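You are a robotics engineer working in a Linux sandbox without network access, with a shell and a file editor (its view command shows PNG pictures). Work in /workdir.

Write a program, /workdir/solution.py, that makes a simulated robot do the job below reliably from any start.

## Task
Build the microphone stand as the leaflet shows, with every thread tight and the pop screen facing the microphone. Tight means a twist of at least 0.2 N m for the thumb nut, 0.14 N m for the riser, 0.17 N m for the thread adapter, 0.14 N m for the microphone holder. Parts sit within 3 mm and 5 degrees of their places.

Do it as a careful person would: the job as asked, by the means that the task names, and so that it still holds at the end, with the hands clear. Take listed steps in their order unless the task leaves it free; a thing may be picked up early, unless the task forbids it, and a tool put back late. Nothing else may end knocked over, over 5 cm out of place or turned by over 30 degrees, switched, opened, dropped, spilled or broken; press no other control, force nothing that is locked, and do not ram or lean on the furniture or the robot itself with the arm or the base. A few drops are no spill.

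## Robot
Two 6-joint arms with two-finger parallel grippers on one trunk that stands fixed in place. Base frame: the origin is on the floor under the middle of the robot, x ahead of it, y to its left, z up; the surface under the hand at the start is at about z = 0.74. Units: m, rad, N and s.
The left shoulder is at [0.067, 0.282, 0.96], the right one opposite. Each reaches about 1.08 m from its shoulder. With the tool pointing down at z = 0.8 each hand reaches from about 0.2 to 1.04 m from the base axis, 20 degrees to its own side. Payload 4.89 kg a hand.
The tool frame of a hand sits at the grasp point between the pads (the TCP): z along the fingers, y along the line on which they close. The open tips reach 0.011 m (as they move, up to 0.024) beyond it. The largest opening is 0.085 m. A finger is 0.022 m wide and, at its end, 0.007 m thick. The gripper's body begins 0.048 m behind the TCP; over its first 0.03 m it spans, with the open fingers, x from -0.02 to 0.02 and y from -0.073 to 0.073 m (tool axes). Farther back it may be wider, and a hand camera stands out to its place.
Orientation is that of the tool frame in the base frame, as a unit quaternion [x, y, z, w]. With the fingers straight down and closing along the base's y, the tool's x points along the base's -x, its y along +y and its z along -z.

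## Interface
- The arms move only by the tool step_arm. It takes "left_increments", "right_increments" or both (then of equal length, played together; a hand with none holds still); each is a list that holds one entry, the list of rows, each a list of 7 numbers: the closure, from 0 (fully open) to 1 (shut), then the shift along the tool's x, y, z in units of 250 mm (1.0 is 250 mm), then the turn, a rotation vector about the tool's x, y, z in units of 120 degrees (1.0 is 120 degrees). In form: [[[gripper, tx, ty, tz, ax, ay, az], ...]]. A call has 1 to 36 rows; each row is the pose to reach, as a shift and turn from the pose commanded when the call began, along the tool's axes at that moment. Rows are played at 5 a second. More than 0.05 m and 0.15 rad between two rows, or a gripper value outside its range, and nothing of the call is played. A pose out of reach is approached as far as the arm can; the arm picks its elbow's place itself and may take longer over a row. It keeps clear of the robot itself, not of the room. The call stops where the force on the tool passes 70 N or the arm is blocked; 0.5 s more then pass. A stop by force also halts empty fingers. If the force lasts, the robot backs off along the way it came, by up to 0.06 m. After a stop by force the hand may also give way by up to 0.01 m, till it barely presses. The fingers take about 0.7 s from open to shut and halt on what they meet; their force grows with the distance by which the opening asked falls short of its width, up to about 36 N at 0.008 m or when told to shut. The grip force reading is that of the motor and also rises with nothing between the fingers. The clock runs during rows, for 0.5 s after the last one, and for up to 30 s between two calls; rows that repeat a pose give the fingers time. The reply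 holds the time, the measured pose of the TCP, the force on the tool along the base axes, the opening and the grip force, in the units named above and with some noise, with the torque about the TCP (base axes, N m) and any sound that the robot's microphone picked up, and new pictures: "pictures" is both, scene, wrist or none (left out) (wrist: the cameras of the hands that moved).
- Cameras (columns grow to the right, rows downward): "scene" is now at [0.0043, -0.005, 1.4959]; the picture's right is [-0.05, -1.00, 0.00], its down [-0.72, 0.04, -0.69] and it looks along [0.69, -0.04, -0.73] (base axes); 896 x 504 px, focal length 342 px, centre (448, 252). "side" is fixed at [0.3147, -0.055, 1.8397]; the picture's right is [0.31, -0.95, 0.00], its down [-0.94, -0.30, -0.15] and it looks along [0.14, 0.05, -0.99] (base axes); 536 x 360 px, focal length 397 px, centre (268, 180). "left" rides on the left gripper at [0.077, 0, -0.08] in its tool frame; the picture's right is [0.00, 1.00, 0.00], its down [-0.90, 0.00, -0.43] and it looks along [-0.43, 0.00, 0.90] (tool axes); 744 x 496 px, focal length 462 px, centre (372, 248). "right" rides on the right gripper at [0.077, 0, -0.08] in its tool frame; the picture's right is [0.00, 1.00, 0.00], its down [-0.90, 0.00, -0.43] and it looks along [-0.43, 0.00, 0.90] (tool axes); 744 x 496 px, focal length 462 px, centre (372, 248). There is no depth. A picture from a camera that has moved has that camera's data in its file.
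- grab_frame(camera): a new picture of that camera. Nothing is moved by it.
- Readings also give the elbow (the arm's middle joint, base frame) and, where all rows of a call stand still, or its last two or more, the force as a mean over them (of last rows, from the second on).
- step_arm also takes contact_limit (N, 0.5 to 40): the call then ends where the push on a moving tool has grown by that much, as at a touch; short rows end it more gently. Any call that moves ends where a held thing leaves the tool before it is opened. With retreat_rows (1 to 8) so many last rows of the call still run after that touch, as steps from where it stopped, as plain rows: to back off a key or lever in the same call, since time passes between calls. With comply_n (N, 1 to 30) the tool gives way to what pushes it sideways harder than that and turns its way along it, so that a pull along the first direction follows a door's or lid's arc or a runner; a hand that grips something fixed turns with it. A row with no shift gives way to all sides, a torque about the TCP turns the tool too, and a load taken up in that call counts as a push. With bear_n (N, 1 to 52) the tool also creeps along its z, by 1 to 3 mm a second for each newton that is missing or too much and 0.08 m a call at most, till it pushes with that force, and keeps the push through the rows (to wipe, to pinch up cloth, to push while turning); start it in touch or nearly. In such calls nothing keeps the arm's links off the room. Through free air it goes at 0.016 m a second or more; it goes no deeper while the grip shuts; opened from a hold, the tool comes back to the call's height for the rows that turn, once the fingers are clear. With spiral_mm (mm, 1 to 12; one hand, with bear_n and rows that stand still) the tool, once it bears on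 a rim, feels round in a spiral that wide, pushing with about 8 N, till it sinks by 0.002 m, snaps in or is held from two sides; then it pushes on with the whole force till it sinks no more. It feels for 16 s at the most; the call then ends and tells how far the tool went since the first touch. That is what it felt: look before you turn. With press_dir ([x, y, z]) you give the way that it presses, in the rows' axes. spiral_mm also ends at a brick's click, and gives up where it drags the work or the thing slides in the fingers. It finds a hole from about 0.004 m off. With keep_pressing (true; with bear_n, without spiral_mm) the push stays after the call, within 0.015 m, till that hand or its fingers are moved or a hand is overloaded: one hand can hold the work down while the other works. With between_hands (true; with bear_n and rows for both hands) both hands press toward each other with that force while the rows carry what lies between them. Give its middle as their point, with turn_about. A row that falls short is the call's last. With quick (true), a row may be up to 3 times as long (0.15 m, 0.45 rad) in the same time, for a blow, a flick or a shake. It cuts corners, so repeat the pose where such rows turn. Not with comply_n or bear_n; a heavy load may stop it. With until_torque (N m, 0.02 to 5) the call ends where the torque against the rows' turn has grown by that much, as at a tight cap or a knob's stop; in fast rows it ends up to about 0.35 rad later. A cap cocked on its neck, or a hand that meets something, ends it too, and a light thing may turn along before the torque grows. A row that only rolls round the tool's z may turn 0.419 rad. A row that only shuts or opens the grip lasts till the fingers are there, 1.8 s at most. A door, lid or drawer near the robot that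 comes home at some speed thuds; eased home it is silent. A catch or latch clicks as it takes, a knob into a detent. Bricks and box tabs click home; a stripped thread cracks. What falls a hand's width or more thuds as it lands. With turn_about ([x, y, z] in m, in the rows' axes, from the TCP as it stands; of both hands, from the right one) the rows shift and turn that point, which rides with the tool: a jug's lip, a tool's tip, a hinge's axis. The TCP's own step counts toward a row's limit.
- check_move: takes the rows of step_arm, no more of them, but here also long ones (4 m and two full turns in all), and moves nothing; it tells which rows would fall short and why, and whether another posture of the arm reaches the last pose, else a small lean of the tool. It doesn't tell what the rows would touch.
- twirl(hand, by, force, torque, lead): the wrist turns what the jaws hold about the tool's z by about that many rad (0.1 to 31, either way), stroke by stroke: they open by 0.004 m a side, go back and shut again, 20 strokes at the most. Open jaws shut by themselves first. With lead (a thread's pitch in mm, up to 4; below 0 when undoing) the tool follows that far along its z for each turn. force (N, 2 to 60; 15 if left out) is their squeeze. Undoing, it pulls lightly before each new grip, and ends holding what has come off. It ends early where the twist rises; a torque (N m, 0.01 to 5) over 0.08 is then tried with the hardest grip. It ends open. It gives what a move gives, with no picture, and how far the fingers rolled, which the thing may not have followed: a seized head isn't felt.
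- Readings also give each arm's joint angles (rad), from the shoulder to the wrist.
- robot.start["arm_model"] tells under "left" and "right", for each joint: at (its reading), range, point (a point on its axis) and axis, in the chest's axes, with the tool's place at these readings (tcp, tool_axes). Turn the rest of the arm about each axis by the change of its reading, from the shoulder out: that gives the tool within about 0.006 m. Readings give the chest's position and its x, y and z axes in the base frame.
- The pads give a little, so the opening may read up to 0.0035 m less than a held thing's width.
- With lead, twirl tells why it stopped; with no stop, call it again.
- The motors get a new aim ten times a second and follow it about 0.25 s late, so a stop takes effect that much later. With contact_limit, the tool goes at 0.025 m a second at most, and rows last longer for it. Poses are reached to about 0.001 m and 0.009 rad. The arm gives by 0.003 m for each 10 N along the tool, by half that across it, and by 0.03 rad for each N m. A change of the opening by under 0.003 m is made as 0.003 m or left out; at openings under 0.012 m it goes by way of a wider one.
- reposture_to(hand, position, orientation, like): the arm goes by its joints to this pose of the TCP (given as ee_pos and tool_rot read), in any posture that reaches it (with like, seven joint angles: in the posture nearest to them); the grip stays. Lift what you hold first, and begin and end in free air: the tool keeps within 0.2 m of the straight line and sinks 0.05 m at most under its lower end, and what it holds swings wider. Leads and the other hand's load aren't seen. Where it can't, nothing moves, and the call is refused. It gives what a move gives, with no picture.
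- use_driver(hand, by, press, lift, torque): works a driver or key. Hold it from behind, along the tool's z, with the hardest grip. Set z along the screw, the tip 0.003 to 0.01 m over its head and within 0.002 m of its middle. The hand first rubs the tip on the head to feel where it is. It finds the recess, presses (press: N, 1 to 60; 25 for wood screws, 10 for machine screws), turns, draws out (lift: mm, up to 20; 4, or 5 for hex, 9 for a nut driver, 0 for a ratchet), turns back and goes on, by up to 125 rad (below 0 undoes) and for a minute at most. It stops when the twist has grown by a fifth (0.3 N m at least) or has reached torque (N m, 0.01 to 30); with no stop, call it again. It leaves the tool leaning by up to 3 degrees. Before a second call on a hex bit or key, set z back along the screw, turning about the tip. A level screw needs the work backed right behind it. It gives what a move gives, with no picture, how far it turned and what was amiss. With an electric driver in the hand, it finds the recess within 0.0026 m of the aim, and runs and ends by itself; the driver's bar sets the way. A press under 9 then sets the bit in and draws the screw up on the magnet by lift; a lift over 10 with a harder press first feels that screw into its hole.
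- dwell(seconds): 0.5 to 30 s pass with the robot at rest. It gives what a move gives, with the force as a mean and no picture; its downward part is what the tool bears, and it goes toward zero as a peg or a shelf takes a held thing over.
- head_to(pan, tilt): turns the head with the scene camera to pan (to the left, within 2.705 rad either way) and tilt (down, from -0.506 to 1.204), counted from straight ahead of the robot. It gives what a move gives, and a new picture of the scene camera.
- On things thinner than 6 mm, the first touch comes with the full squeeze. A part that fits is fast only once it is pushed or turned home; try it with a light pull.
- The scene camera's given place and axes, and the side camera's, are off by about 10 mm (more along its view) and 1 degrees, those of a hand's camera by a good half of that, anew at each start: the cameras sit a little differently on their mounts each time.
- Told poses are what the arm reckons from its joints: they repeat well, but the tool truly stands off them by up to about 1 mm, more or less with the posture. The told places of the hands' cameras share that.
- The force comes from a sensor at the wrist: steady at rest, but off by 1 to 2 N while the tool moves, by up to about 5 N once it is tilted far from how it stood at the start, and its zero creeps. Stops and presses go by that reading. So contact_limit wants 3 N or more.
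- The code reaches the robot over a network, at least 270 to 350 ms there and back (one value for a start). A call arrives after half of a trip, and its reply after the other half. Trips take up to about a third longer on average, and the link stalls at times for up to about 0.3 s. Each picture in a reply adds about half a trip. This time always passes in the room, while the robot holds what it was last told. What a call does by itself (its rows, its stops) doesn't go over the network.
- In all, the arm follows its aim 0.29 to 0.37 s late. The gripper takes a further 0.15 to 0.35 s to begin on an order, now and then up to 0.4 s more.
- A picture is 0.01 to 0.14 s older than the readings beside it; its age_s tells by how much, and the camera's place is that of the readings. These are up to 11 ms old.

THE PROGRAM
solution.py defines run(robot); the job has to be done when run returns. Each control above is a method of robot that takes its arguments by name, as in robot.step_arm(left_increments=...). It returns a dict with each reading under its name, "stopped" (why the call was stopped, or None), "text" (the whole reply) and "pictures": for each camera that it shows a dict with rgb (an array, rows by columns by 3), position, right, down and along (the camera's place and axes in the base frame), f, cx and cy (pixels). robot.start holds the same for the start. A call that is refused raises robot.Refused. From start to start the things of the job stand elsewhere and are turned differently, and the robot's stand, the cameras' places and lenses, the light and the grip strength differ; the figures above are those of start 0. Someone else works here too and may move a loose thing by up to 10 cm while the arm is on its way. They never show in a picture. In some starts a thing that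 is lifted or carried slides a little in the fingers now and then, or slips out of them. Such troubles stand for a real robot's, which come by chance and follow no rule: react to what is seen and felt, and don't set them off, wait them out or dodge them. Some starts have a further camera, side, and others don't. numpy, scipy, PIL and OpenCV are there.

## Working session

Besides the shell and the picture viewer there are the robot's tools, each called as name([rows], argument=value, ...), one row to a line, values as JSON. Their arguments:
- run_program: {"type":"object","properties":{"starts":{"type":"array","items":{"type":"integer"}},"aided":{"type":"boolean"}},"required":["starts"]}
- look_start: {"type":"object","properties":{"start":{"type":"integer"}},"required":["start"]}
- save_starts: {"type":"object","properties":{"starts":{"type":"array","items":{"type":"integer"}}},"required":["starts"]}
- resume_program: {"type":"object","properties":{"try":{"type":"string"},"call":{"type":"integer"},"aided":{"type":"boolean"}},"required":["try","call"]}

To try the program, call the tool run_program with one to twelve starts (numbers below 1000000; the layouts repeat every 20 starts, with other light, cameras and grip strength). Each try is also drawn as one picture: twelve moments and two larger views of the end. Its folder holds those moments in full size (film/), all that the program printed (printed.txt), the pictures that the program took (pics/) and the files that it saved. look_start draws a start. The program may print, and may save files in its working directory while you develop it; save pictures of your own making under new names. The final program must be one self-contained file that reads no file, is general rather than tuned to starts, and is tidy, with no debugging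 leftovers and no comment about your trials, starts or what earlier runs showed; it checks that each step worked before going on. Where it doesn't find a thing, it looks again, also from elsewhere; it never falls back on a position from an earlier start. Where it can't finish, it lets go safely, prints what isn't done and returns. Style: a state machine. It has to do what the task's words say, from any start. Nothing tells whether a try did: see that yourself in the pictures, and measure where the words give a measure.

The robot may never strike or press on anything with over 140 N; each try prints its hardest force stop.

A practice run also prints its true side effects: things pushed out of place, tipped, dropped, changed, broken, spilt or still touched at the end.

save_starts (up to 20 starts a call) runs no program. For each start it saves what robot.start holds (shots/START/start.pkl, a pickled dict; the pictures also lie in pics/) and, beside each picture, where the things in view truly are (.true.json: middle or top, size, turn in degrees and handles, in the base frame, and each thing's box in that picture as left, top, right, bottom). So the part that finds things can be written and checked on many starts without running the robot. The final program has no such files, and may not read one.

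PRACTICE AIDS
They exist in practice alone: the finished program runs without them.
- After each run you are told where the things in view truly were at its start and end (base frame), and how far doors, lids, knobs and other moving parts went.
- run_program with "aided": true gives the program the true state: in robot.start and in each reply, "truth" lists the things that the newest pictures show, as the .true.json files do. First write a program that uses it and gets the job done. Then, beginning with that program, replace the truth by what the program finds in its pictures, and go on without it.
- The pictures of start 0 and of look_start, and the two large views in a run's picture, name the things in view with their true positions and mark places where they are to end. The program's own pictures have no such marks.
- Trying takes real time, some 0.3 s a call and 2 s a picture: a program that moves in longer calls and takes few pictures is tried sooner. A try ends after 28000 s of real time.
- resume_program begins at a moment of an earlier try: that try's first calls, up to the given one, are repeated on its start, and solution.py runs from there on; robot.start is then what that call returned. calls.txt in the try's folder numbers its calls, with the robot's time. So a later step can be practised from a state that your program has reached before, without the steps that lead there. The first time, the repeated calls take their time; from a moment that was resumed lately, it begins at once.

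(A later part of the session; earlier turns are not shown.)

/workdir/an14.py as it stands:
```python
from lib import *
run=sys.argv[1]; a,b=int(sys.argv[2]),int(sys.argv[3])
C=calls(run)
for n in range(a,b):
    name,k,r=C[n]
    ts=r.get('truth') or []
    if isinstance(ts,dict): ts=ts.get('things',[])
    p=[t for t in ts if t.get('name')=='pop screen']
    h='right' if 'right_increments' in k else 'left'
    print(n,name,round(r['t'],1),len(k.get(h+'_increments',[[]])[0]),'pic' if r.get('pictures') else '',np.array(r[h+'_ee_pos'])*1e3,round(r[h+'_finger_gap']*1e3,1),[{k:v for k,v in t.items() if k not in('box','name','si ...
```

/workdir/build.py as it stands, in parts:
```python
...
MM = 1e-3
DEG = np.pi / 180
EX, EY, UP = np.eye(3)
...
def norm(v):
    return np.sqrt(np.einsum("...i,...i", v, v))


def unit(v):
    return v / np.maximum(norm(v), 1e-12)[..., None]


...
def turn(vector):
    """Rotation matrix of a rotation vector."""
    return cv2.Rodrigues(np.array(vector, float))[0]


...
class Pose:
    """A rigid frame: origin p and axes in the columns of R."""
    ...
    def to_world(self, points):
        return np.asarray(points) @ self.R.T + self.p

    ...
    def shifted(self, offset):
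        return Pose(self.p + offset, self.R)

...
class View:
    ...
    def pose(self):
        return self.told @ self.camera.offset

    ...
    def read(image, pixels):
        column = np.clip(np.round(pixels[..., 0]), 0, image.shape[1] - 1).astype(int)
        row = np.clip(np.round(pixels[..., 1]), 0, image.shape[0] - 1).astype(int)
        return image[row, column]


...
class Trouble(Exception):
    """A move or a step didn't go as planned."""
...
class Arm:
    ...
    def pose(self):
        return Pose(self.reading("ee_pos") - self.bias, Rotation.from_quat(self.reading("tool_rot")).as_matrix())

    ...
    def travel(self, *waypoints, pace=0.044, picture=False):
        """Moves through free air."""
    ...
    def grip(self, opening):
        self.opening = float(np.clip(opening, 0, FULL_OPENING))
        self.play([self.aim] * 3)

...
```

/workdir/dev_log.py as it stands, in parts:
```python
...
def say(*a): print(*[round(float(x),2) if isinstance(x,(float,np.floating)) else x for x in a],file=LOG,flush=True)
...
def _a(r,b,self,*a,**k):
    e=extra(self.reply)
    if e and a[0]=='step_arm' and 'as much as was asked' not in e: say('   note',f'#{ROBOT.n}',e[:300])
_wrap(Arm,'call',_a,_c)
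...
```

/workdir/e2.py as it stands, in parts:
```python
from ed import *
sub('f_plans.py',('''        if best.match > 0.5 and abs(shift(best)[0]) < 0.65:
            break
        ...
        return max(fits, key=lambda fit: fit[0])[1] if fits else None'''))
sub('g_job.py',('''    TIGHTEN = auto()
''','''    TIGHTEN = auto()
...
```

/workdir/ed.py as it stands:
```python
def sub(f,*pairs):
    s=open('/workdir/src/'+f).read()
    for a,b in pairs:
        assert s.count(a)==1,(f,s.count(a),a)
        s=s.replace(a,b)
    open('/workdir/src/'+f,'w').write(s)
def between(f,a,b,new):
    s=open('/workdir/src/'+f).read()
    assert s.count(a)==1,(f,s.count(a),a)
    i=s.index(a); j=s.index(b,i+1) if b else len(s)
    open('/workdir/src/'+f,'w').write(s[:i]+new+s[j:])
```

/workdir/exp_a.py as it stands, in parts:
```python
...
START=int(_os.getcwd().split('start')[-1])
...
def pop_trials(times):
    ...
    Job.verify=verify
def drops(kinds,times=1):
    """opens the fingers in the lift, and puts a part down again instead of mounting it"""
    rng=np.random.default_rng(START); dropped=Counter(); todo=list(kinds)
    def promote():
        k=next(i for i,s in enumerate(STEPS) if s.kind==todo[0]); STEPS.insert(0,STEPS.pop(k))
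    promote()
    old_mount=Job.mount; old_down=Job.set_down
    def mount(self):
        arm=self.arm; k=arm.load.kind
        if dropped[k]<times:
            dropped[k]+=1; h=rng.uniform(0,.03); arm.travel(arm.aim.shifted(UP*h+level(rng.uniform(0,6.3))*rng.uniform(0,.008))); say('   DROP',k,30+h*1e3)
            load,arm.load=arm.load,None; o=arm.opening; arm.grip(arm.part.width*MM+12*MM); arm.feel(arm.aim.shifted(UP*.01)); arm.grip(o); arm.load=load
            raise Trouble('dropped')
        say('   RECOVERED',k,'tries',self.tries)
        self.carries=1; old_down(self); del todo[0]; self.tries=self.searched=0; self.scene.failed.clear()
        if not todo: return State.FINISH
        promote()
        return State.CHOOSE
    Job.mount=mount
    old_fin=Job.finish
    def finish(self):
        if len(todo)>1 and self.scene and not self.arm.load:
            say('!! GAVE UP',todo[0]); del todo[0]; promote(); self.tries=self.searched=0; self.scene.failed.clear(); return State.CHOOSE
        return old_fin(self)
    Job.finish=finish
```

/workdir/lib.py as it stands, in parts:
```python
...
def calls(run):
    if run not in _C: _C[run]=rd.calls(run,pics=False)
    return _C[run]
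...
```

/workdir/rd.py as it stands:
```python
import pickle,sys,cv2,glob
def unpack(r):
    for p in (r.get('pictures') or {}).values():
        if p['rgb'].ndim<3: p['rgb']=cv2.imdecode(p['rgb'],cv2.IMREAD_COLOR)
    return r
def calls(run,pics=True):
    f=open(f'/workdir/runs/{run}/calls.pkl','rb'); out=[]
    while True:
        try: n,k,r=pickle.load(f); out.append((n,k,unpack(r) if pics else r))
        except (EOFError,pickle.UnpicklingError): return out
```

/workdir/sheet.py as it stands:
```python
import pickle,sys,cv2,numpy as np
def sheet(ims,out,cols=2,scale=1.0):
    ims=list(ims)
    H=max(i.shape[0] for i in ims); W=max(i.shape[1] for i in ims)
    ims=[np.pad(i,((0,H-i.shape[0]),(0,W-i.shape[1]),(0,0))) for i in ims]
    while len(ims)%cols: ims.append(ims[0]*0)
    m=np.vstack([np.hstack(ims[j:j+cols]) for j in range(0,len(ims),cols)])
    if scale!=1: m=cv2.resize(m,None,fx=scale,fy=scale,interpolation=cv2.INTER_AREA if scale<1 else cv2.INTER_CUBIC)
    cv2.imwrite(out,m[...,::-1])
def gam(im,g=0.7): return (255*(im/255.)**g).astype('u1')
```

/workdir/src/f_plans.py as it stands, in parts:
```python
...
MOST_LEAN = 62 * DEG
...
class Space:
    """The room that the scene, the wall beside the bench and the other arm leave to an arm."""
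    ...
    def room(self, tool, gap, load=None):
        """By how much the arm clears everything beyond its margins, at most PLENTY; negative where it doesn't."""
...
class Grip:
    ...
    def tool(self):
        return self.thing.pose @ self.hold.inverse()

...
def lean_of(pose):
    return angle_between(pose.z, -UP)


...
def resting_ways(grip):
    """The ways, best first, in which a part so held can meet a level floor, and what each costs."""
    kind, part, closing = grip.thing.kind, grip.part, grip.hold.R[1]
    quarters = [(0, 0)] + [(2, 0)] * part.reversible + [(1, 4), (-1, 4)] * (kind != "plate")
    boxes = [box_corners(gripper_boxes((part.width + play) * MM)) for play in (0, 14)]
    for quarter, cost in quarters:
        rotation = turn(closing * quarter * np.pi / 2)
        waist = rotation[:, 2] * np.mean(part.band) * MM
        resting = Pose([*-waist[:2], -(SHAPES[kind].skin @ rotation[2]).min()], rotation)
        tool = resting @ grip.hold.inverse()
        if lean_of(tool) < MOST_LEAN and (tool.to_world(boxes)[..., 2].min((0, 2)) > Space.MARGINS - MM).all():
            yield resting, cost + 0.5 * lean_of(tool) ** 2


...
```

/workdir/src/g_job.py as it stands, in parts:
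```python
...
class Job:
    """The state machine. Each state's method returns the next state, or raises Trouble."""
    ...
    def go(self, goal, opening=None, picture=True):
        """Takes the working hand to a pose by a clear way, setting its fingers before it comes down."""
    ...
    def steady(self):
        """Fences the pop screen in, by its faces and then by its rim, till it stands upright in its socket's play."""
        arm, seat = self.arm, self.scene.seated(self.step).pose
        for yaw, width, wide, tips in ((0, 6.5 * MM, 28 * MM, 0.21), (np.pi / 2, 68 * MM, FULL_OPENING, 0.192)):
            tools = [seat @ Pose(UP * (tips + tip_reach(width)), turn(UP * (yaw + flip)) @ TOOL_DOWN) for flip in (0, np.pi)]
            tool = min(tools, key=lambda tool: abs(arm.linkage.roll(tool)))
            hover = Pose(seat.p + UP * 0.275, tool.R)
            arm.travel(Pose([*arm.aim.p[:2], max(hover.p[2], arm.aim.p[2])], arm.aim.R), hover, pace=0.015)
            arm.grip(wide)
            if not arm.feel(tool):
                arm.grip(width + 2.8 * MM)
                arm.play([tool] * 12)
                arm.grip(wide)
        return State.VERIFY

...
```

```bash
cd /workdir && for s in 3 4 8 10 12; do echo "=== $s"; sed -n '/PICK/,$p' runs/013_start$s/log.txt | grep -E 'DROP|RECOVERED|!!|plan|survey|load|loose False' | grep -v 'no place' | cut -c1-170; done
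```

```text
=== 3
   plan nut:S0@0.618,0.409/91 cost 0.3 lean 0 roll -0.5 open 36 tip 4.0 
   DROP nut 32.57
   survey 0.62,0.42 3 new  | gone  | missing {}
   plan nut:S0@0.618,0.415/90 cost 0.3 lean 0 roll -0.5 open 36 tip 4.0 
   RECOVERED nut tries 3
!! #45 TROUBLE in set_down: the nut has slipped out of the fingers
   survey 0.60,0.52 3 new nut:S0@0.600,0.510/88 | gone nut:S0@0.598,0.516/90 | missing {}
   plan nut:S0@0.600,0.510/88 cost 0.3 lean 0 roll 0.2 open 36 tip 4.0 
   RECOVERED nut tries 5
   load [ 0.2 -0.  -0.2] tilt [-0. -0. -0.] m 0.81  at [ 0.3 -0.  28. ] 
   survey 0.60,0.51 3 new  | gone  | missing {}
   plan win:S0@0.569,-0.280/93 cost 0.0 lean 0 roll -0.5 open 59 tip 12.0 
   DROP windscreen 47.46
   survey 0.57,-0.28 3 new win:S0@0.571,-0.279/95 ris:90@0.457,-0.135/76 | gone ris:90@0.457,-0.137/77 win:S0@0.572,-0.277/90 | missing {}
   plan win:S0@0.571,-0.279/95 cost 0.0 lean 0 roll -0.5 open 59 tip 12.0 
   RECOVERED windscreen tries 3
   load [-0.3 -0.   0.2] tilt [ 0.  0. -0.] m 0.74  at [-0.3 -0.  33.1] TRUE [ 0.5 -0.7  0.3]
   survey 0.57,-0.38 3 new  | gone  | missing {}
   plan ris:90@0.457,-0.135/76 cost 4.4 lean 10 roll 0.2 open 37 tip 11.3 -> 0.41,0.01 tilt 90
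   load [-0.3 -0.1 -0.2] tilt [-0.  -0.  -0.2] m 0.77  at [10.2 -0.1 18.2] 
   survey 0.42,0.03 3 new  | gone  | missing {}
   plan ris:90@0.419,0.032/90 cost 0.7 lean 50 roll -1.2 open 37 tip 13.1 -> 0.42,0.03 tilt 0
   load [-0.6 -0.1  0.2] tilt [ 0.   0.  -0.5] m 0.71  at [ 9.4 -0.1 33.1] 
   survey 0.42,0.03 3 new  | gone  | missing {}
   plan ris:S0@0.419,0.031/90 cost 0.0 lean 0 roll -0.0 open 32 tip 14.0 
   DROP riser 44.37
   survey 0.42,0.04 3 new col:S0@0.471,-0.181/77 | gone col:S0@0.470,-0.180/81 | missing {}
   plan ris:S0@0.422,0.036/90 cost 0.0 lean 0 roll -0.0 open 32 tip 14.0 
   RECOVERED riser tries 5
   load [-0.2 -0.1 -0.2] tilt [-0.  0.  0.] m 0.77  at [ 0.2 -0.1 38. ] 
   survey 0.42,0.04 3 new  | gone  | missing {}
   plan was:S0@0.515,0.354/78 cost 0.4 lean 0 roll -0.0 open 33 tip -1.5 
   DROP washer 33.41
   survey 0.51,0.36 3 new was:59@0.511,0.358/57 | gone was:S0@0.511,0.357/90 | missing {}
   plan was:S0@0.460,0.354/80 cost 0.4 lean 0 roll -0.0 open 33 tip -1.5 
   RECOVERED washer tries 3
   RECOVERED washer tries 4
   RECOVERED washer tries 5
   RECOVERED washer tries 6
   RECOVERED washer tries 7
   RECOVERED washer tries 8
   RECOVERED washer tries 9
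   RECOVERED washer tries 10
   RECOVERED washer tries 11
   RECOVERED washer tries 12
   RECOVERED washer tries 13
=== 4
   plan pla:S0@0.796,0.198/68 cost 0.0 lean 0 roll 0.0 open 35 tip 8.0 
   DROP plate 58.29
   survey 0.79,0.20 3 new pla:S0@0.788,0.197/66 | gone pla:S0@0.788,0.196/90 | missing {}
   plan pla:S0@0.788,0.197/66 cost 0.0 lean 0 roll 0.1 open 35 tip 8.0 
   RECOVERED plate tries 3
   load [-0.2  0.1 -0.4] tilt [ 0.  -0.  -0.2] m 0.7  at [-0.7  0.1 32.4] 
   survey 0.95,0.28 3 new pla:S0@0.949,0.277/72 | gone pla:S0@0.948,0.276/90 | missing {}
   plan mic:S0@0.597,-0.368/77 cost 0.0 lean 0 roll 0.0 open 43 tip 66.0 
   DROP microphone 32.43
   survey 0.59,-0.37 3 new mic:S0@0.595,-0.370/68 | gone mic:S0@0.595,-0.370/90 | missing {}
   plan mic:S0@0.595,-0.370/68 cost 0.0 lean 0 roll 0.0 open 43 tip 66.0 
   RECOVERED microphone tries 3
   load [0.4 0.  0.2] tilt [-0. -0. -0.] m 0.76  at [-0.4  0.  90. ] TRUE [-0.1 -0.2  0.2]
   survey 0.56,-0.49 3 new  | gone  | missing {}
   plan ada:S0@0.794,-0.349/68 cost 0.7 lean 7 roll -1.4 open 31 tip 4.8 
   DROP adapter 54.06
   survey 0.80,-0.34 3 new ada:S0@0.797,-0.343/75 | gone ada:S0@0.797,-0.342/90 | missing {}
   plan ada:S0@0.797,-0.343/75 cost 1.3 lean 14 roll 0.7 open 31 tip 5.6 
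   RECOVERED adapter tries 3
   load [-0.1 -0.1  0. ] tilt [-0.   0.  -0.1] m 0.53  at [-1.2 -0.1 30. ] 
   survey 0.80,-0.48 3 new  | gone  | missing {}
   plan bus:S0@0.718,0.191/77 cost 0.1 lean 0 roll 0.0 open 31 tip 3.0 
   DROP bush 46.32
   survey 0.72,0.19 3 new bus:S0@0.718,0.191/73 | gone bus:S0@0.721,0.188/90 | missing {}
   plan bus:S0@0.718,0.191/73 cost 0.1 lean 0 roll 0.0 open 31 tip 3.0 
   RECOVERED bush tries 3
   load [-0.2  0.1  0.2] tilt [-0.  0.  0.] m 0.79  at [-0.1  0.1 27.2] TRUE [-1.1  0.8  0.3]
=== 8
   plan mic:S0@0.521,-0.299/75 cost 0.0 lean 0 roll -0.0 open 43 tip 66.0 
   DROP microphone 39.81
   survey 0.52,-0.30 3 new mic:S0@0.523,-0.300/71 ris:90@0.606,-0.194/84 | gone ris:90@0.607,-0.196/83 mic:S0@0.524,-0.300/90 | missing {}
   plan mic:S0@0.523,-0.300/71 cost 0.0 lean 0 roll -0.0 open 43 tip 66.0 
   RECOVERED microphone tries 3
   load [ 0.4 -0.1 -0.1] tilt [ 0. -0.  0.] m 0.8  at [ 0.3 -0.1 89.4] TRUE [1.2 1.2 1.4]
   survey 0.52,-0.44 3 new  | gone  | missing {}
   plan pla:8@0.713,0.306/76 cost 0.1 lean 8 roll 0.0 open 40 tip 8.0 
   DROP plate 53.66
   survey 0.71,0.30 3 new pla:9@0.718,0.307/79 | gone pla:9@0.715,0.304/90 | missing {}
   plan pla:9@0.718,0.307/79 cost 0.0 lean 9 roll 0.1 open 40 tip 8.0 
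   RECOVERED plate tries 3
!! #80 TROUBLE in set_down: the plate has slipped out of the fingers
   survey 0.77,0.31 3 new pla:9@0.725,0.309/77 | gone pla:3@0.771,0.307/90 | missing {}
   plan pla:9@0.725,0.309/77 cost 0.0 lean 9 roll -0.2 open 40 tip 8.0 
   RECOVERED plate tries 5
   load [-0.2  0.   0.3] tilt [-0.  -0.  -0.2] m 0.72  at [-0.3  0.  32.7] 
   survey 0.81,0.31 3 new  | gone  | missing {}
   plan bus:S0@0.570,0.185/83 cost 0.1 lean 0 roll -0.0 open 31 tip 3.0 
   DROP bush 43.14
   survey 0.57,0.19 3 new bus:S0@0.570,0.184/85 | gone bus:S0@0.570,0.186/90 | missing {}
   plan bus:S0@0.570,0.184/85 cost 0.1 lean 0 roll -0.0 open 31 tip 3.0 
   RECOVERED bush tries 3
   load [-0.2  0.   0.2] tilt [-0.  0.  0.] m 0.71  at [ 0.4  0.  27.8] TRUE [ 0.1 -0.7  0.9]
   survey 0.65,0.08 3 new  | gone  | missing {}
   plan win:S0@0.592,-0.329/85 cost 0.0 lean 0 roll -0.1 open 59 tip 12.0 
   DROP windscreen 44.37
   survey 0.59,-0.33 3 new win:S0@0.591,-0.327/91 | gone win:S0@0.592,-0.326/90 | missing {}
   plan win:S0@0.591,-0.327/91 cost 0.0 lean 0 roll -0.1 open 59 tip 12.0 
   RECOVERED windscreen tries 3
   load [-0.5 -0.1 -0.3] tilt [-0.  0.  0.] m 0.71  at [-0.8 -0.1 33.1] TRUE [0.7 1.3 1. ]
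=== 10
   plan ris:90@0.640,-0.239/79 cost 0.7 lean 30 roll -0.0 open 37 tip 12.9 -> 0.84,-0.36 tilt 0
   loose False [-0.4  2.2 -0. ] 0.71 m 0.01 of 0.79 tone 0.0
!! #25 TROUBLE in pick: the riser isn't where it was seen
   survey 0.62,-0.24 3 new ris:90@0.635,-0.316/80 | gone  | missing {}
   plan mic:S0@0.670,-0.363/76 cost 0.0 lean 0 roll -0.5 open 43 tip 72.5 -> 0.69,-0.50 tilt 0
   load [ 0.2 -0.  -0. ] tilt [ 0. -0.  0.] m 0.79  at [ 0.2 -0.  95.9] TRUE [0.5 0.4 0.8]
   survey 0.69,-0.50 3 new  | gone  | missing {}
   plan ris:90@0.635,-0.316/80 cost 4.5 lean 10 roll -1.5 open 37 tip 11.3 -> 0.52,-0.48 tilt 90
   load [-0.3  0.1 -0. ] tilt [-0.  -0.   0.5] m 0.81  at [10.1  0.1 18.5] 
   survey 0.54,-0.50 3 new  | gone  | missing {}
   plan ris:90@0.540,-0.500/90 cost 0.6 lean 50 roll 0.1 open 37 tip 13.1 -> 0.54,-0.50 tilt 0
   load [-0.1 -0.1  0.2] tilt [ 0.  -0.  -0.2] m 0.7  at [ 9.9 -0.1 33.4] 
   survey 0.54,-0.50 3 new  | gone  | missing {}
   plan ris:S0@0.540,-0.501/90 cost 0.0 lean 0 roll 0.1 open 32 tip 14.0 
   DROP riser 58.68
   survey 0.54,-0.49 3 new  | gone  | missing {}
   plan ris:S0@0.541,-0.494/90 cost 0.0 lean 0 roll 0.1 open 32 tip 14.0 
   RECOVERED riser tries 8
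   load [-0.4  0.   0.2] tilt [ 0. -0.  0.] m 0.78  at [-0.2  0.  38.1] 
   survey 0.54,-0.51 3 new  | gone  | missing {}
   plan ada:S0@0.572,-0.327/82 cost 0.6 lean 0 roll -1.1 open 31 tip 4.0 
   DROP adapter 34.48
   survey 0.57,-0.33 3 new  | gone  | missing {}
   plan ada:S0@0.571,-0.326/90 cost 0.4 lean 0 roll -1.1 open 31 tip 4.0 
   RECOVERED adapter tries 3
   load [ 0.2 -0.  -0.1] tilt [-0.  0.  0.] m 0.83  at [-0.1 -0.  27.8] 
   survey 0.61,-0.49 3 new  | gone  | missing {}
   plan col:S0@0.513,-0.306/80 cost 0.0 lean 0 roll -0.0 open 39 tip -1.5 
   DROP collar 50.67
   survey 0.51,-0.31 3 new col:S0@0.513,-0.307/78 | gone col:S0@0.514,-0.309/90 | missing {}
   plan col:S0@0.513,-0.307/78 cost 0.0 lean 0 roll -0.0 open 39 tip -1.5 
   RECOVERED collar tries 3
   RECOVERED collar tries 4
   RECOVERED collar tries 5
   RECOVERED collar tries 6
   RECOVERED collar tries 7
   RECOVERED collar tries 8
   RECOVERED collar tries 9
   RECOVERED collar tries 10
   RECOVERED collar tries 11
   RECOVERED collar tries 12
   RECOVERED collar tries 13
=== 12
   plan win:S0@0.614,-0.380/89 cost 0.0 lean 0 roll -0.3 open 59 tip 12.0 
   DROP windscreen 37.52
   survey 0.61,-0.38 3 new ris:90@0.614,-0.267/72 | gone ris:91@0.613,-0.266/76 | missing {}
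   plan win:S0@0.615,-0.381/90 cost 0.0 lean 0 roll -0.3 open 59 tip 12.0 
   RECOVERED windscreen tries 3
   load [-0.4  0.   0.1] tilt [-0.  0.  0.] m 0.69  at [ 0.   0.  33.6] TRUE [-0.7 -0.6  0.3]
   survey 0.61,-0.48 3 new col:S0@0.476,-0.278/72 | gone col:S0@0.476,-0.279/79 | missing {}
   plan hol:S0@0.493,-0.216/80 cost 0.0 lean 0 roll -0.0 open 41 tip 15.0 
   DROP holder 35.38
   survey 0.49,-0.21 3 new hol:S0@0.492,-0.215/81 | gone hol:S0@0.492,-0.214/90 | missing {}
   plan hol:S0@0.492,-0.215/81 cost 0.0 lean 0 roll -0.0 open 41 tip 15.0 
   RECOVERED holder tries 3
   load [ 0.2 -0.  -0.1] tilt [-0. -0. -0.] m 0.58  at [ 0.6 -0.  37.8] 
   survey 0.41,-0.10 3 new col:S0@0.477,-0.279/71 | gone col:S0@0.476,-0.278/72 | missing {}
   plan nut:S0@0.569,0.320/80 cost 0.2 lean 0 roll 0.1 open 36 tip 4.0 
   DROP nut 50.11
   survey 0.58,0.32 3 new nut:S180@0.605,0.348/66 | gone nut:S0@0.575,0.324/90 | missing {}
   plan nut:S0@0.467,0.389/83 cost 0.2 lean 0 roll 1.3 open 36 tip 4.0 
   RECOVERED nut tries 3
   load [ 0.1 -0.  -0.1] tilt [-0. -0. -0.] m 0.84  at [ 0.  -0.  27.5] TRUE [-0.6  0.2 -0.3]
   survey 0.65,0.31 3 new  | gone  | missing {}
   plan mic:S0@0.537,-0.335/72 cost 0.0 lean 0 roll 0.1 open 43 tip 66.0 
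   DROP microphone 55.74
   survey 0.54,-0.33 3 new  | gone  | missing {}
   plan mic:S0@0.542,-0.335/90 cost 0.0 lean 0 roll 0.1 open 43 tip 66.0 
   RECOVERED microphone tries 3
   load [ 0.1 -0.   0. ] tilt [ 0.  0. -0.] m 0.79  at [ 0.6 -0.  89.9] TRUE [-0.5 -0.6  0.3]
```

```bash
cd /workdir && python3 an14.py 013_start17 32 60 | sed -e "s/'foot_top_z.*//" -e "s/step_arm//" | cut -c1-130; grep -m1 calibrate runs/013_start17/log.txt
```

```text
32  142.3 3  [451.6 -77.4 994.6] 16.0 [{'centre': [0.455, -0.079, 0.876], 'yaw': 19.0, 'tilt': 2, 
33  144.7 7 pic [ 451.7  -77.2 1036.4] 16.0 [{'centre': [0.456, -0.076, 0.876], 'yaw': 18.0, 'tilt': 2, 
34  149.7 3  [ 452.6  -77.4 1035.2] 16.0 [{'centre': [0.456, -0.076, 0.876], 'yaw': 18.0, 'tilt': 2, 
35  151.8 3  [ 452.5  -77.4 1035.2] 28.0 [{'centre': [0.456, -0.076, 0.876], 'yaw': 18.0, 'tilt': 2, 
36  156.0 16  [452.1 -77.3 994.6] 28.0 [{'centre': [0.456, -0.076, 0.876], 'yaw': 18.0, 'tilt': 2, 
37  158.2 3  [452.  -77.3 994.6] 10.0 [{'centre': [0.456, -0.076, 0.876], 'yaw': 18.0, 'tilt': 2, 
38  161.6 12  [452.  -77.3 994.6] 10.0 [{'centre': [0.456, -0.076, 0.876], 'yaw': 18.0, 'tilt': 2, 
39  163.8 3  [452.  -77.3 994.6] 28.0 [{'centre': [0.456, -0.076, 0.876], 'yaw': 18.0, 'tilt': 2, 
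40  169.3 23  [ 452.   -77.7 1035.1] 28.0 [{'centre': [0.456, -0.076, 0.876], 'yaw': 18.0, 'tilt': 2, 
41  171.5 3  [ 452.   -77.7 1035.1] 85.2 [{'centre': [0.456, -0.076, 0.876], 'yaw': 18.0, 'tilt': 2, 
42  177.3 24  [452.3 -77.6 969.4] 85.2 [{'centre': [0.456, -0.076, 0.876], 'yaw': 18.0, 'tilt': 2, 
43  179.3 3  [452.3 -77.5 969.5] 71.2 [{'centre': [0.451, -0.077, 0.876], 'yaw': 18.0, 'tilt': 0, 
44  182.6 12  [452.3 -77.5 969.5] 71.2 [{'centre': [0.451, -0.077, 0.876], 'yaw': 18.0, 'tilt': 0, 
45  184.6 3  [452.3 -77.6 969.5] 85.2 [{'centre': [0.448, -0.078, 0.876], 'yaw': 18.0, 'tilt': 2, 
46  187.4 9 pic [ 451.6  -77.9 1037.5] 85.2 [{'centre': [0.448, -0.078, 0.876], 'yaw': 18.0, 'tilt': 2, 
47  195.5 18  [ 452.4  -77.2 1034.5] 85.2 [{'centre': [0.448, -0.078, 0.876], 'yaw': 18.0, 'tilt': 2, 
48  197.9 3  [ 452.4  -77.3 1034.5] 27.6 [{'centre': [0.448, -0.078, 0.876], 'yaw': 18.0, 'tilt': 2, 
49  202.1 16  [452.8 -77.2 994. ] 27.6 [{'centre': [0.448, -0.078, 0.876], 'yaw': 18.0, 'tilt': 2, 
50  204.1 3  [452.8 -77.2 994.1] 9.2 [{'centre': [0.448, -0.078, 0.876], 'yaw': 18.0, 'tilt': 2, 
51  207.5 12  [452.8 -77.2 994.1] 9.2 [{'centre': [0.448, -0.078, 0.876], 'yaw': 18.0, 'tilt': 2, 
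52  209.4 3  [452.8 -77.2 994.1] 28.4 [{'centre': [0.448, -0.078, 0.876], 'yaw': 18.0, 'tilt': 2, 
53  215.0 23  [ 452.7  -77.5 1034.4] 28.4 [{'centre': [0.448, -0.078, 0.876], 'yaw': 18.0, 'tilt': 2, 
54  217.4 3  [ 452.9  -77.4 1034.5] 85.2 [{'centre': [0.448, -0.078, 0.876], 'yaw': 18.0, 'tilt': 2, 
55  223.2 24  [452.8 -77.3 968.3] 85.2 [{'centre': [0.448, -0.078, 0.876], 'yaw': 18.0, 'tilt': 2, 
56  225.1 3  [452.8 -77.3 968.4] 71.2 [{'centre': [0.452, -0.077, 0.876], 'yaw': 18.0, 'tilt': 0, 
57  228.5 12  [452.8 -77.3 968.4] 71.2 [{'centre': [0.452, -0.077, 0.876], 'yaw': 18.0, 'tilt': 0, 
58  230.5 3  [452.8 -77.3 968.4] 85.2 [{'centre': [0.452, -0.077, 0.876], 'yaw': 18.0, 'tilt': 0, 
59  233.3 9 pic [ 452.8  -77.4 1036.1] 85.2 [{'centre': [0.452, -0.077, 0.876], 'yaw': 18.0, 'tilt': 0, 
   calibrate (array([434.1, -19.7, 739.5]), 17.7, 0.91) [ 4.9 -0.2 -0.4]
```

```bash
cd /workdir && cat > an19.py <<'E'
from lib import *
for run,a,b,name in (('013_start3',42,47,'thumb nut'),('013_start8',77,82,'three-armed plate'),('013_start17',64,68,'pop screen')):
    C=calls(run)
    for n in range(a,b):
        nm,k,r=C[n]; h='right' if 'right_increments' in k else 'left'; p=np.array(r[h+'_ee_pos'])
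        ts=sorted([t for t in r.get('truth') or [] if t['name']==name],key=lambda t:norm(np.array(t['centre'])-p))[:1]
        print(run,n,round(r['t'],1),len(k[h+'_increments'][0]),p*1e3,round(r[h+'_finger_gap']*1e3,1),r['stopped'],[(t['centre'],t['tilt']) for t in ts])
E
python3 an19.py; grep -h -B1 -A0 "slipped" runs/01[01]_*/log.txt | cut -c1-120
```

```text
013_start3 42 203.1 13 [618.4 416.  777. ] 36.4 None [([0.526, 0.407, 0.756], 0)]
013_start3 43 205.2 3 [618.4 416.  777.2] 26.3 None [([0.526, 0.407, 0.756], 0)]
013_start3 44 208.2 10 [618.8 416.1 806.6] 26.3 None [([0.526, 0.407, 0.756], 0)]
013_start3 45 211.0 11 [598.5 515.8 799.1] 17.6 stopped in row 10 (left hand): the held thing left the tool; the commanded pose is now the measured one [([0.526, 0.407, 0.756], 0)]
013_start3 46 213.3 3 [598.4 515.7 798.9] 35.6 None [([0.526, 0.407, 0.756], 0)]
013_start8 77 312.2 16 [720.  306.7 778.6] 39.5 None [([0.722, 0.319, 0.76], 9)]
013_start8 78 314.9 3 [720.  306.6 778.8] 25.9 None [([0.722, 0.319, 0.76], 9)]
013_start8 79 317.8 10 [720.  306.8 808.5] 25.9 None [([0.722, 0.319, 0.789], 9)]
013_start8 80 319.6 10 [770.9 306.4 834.8] 17.5 stopped in row 5 (left hand): the held thing left the tool; the commanded pose is now the measured one [([0.729, 0.322, 0.759], 9)]
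013_start8 81 321.9 3 [770.9 306.3 834.7] 34.7 None [([0.729, 0.322, 0.759], 9)]
013_start17 64 252.2 17 [452.6 -77.1 994.1] 20.8 None [([0.452, -0.077, 0.876], 0)]
013_start17 65 254.3 3 [452.6 -77.2 994.1] 6.0 None [([0.452, -0.077, 0.876], 0)]
013_start17 66 256.9 10 [ 452.3  -77.2 1023.1] 0.0 stopped in row 10 (right hand): the held thing left the tool; the commanded pose is now the measured one [([0.452, -0.078, 0.876], 0)]
013_start17 67 258.9 3 [ 452.3  -77.3 1023.2] 16.0 None [([0.452, -0.077, 0.876], 0)]
   note #54 stopped in row 7 (left hand): the held thing left the tool; the commanded pose is now the measured one
!! #54 TROUBLE in mount: the plate has slipped out of the fingers
--
   note #112 stopped in row 7 (left hand): the held thing left the tool; the commanded pose is now the measured one
!! #112 TROUBLE in mount: the bush has slipped out of the fingers
--
   note #119 stopped in row 4 (left hand): the held thing left the tool; the commanded pose is now the measured one
!! #119 TROUBLE in mount: the nut has slipped out of the fingers
--
   note #149 stopped in row 6 (left hand): the held thing left the tool; the commanded pose is now the measured one
!! #149 TROUBLE in pick: the nut has slipped out of the fingers
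--
   note #348 stopped in row 5 (right hand): the held thing left the tool; the commanded pose is now the measured one
!! #348 TROUBLE in mount: the pop screen has slipped out of the fingers
```

```bash
cd /workdir && cat > e3.py <<'E'
from ed import *
sub('f_plans.py',('''        if lean_of(tool) < MOST_LEAN and (tool.to_world(boxes)[..., 2].min((0, 2)) > Space.MARGINS - MM).all():
            yield resting, cost + 0.5 * lean_of(tool) ** 2
''','''        fall = max((Space.MARGINS - MM - tool.to_world(boxes)[..., 2].min((0, 2))).max(), 0)
        if lean_of(tool) < MOST_LEAN and (fall == 0 or (fall < 2.5 * MM and lean_of(tool) < 15 * DEG and part.reversible)):
            yield resting.shifted(UP * fall), cost + 0.5 * lean_of(tool) ** 2 + 2 * (fall > 0)
'''))
sub('g_job.py',("arm.grip(width + 2.8 * MM)","arm.grip(width + 1.4 * MM)"))
E
python3 e3.py
python3 - <<'E'
s=open('/workdir/exp_a.py').read()
a=s.index("            dropped[k]+=1; h="); b=s.index("        say('   RECOVERED'")
s=s[:a]+'''            dropped[k]+=1; sc=self.scene; untouched[:]=[t.middle for t in sc.loose if t.kind==k]
            way=unit((sc.base.pose.p-arm.aim.p)*[1,1,0]); far=rng.uniform(0,.08); tip=rng.uniform(-1,1)*tilt*DEG
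            goal=Pose(arm.aim.p+way*far+UP*rng.uniform(0,.04),arm.aim.R@turn(EY*tip)); sp=Space(sc,arm)
            while sp.room(goal,.06,arm.load)<.008 or sp.room(goal.shifted(way*.03),.06,arm.load)<.008: goal=goal.shifted(UP*.01)
            self.go(goal,picture=False); say('   DROP',k,(goal.p-start[0])*1e3,tip/DEG)
            load,arm.load=arm.load,None; o=arm.opening; arm.opening=arm.part.width*MM+14*MM; arm.travel(arm.aim.shifted(way*.03+UP*.01),pace=.012); arm.grip(o); arm.load=load
            raise Trouble('dropped')
'''+s[b:]
s=s.replace("def drops(kinds,times=1):","def drops(kinds,tilt=0,times=1):").replace("    old_mount=Job.mount;","""    untouched=[]; start=[None]; old_pick=Job.pick
    def pick(self): start[0]=self.grip.tool.p; return old_pick(self)
    Job.pick=pick
    def fenced(old): return lambda space,thing,*a: None if thing.kind==todo[0] and any(norm(thing.middle-p)<.004 for p in untouched) else old(space,thing,*a)
    globals().update(plan_direct=fenced(plan_direct),plan_shift=fenced(plan_shift))
    old_mount=Job.mount;""")
open('/workdir/exp_a.py','w').write(s)
E
cat > exp_1.py <<'E'
PLAN={1:'washer plate microphone nut',2:'washer holder collar bush',3:'nut windscreen riser washer',4:'plate microphone adapter washer',
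 6:'collar holder washer nut',8:'microphone plate bush windscreen',10:'nut adapter collar washer',12:'windscreen holder nut microphone',
 13:'washer nut plate adapter',14:'bush washer microphone holder',15:'nut collar windscreen plate'}
if START in (17,): pop_trials(8)
else: drops(PLAN[START].split(),0 if START in (1,2,3,4,6) else 45)
E
./mk.sh dev_log.py exp_a.py exp_1.py
```

```text
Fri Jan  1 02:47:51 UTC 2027
```

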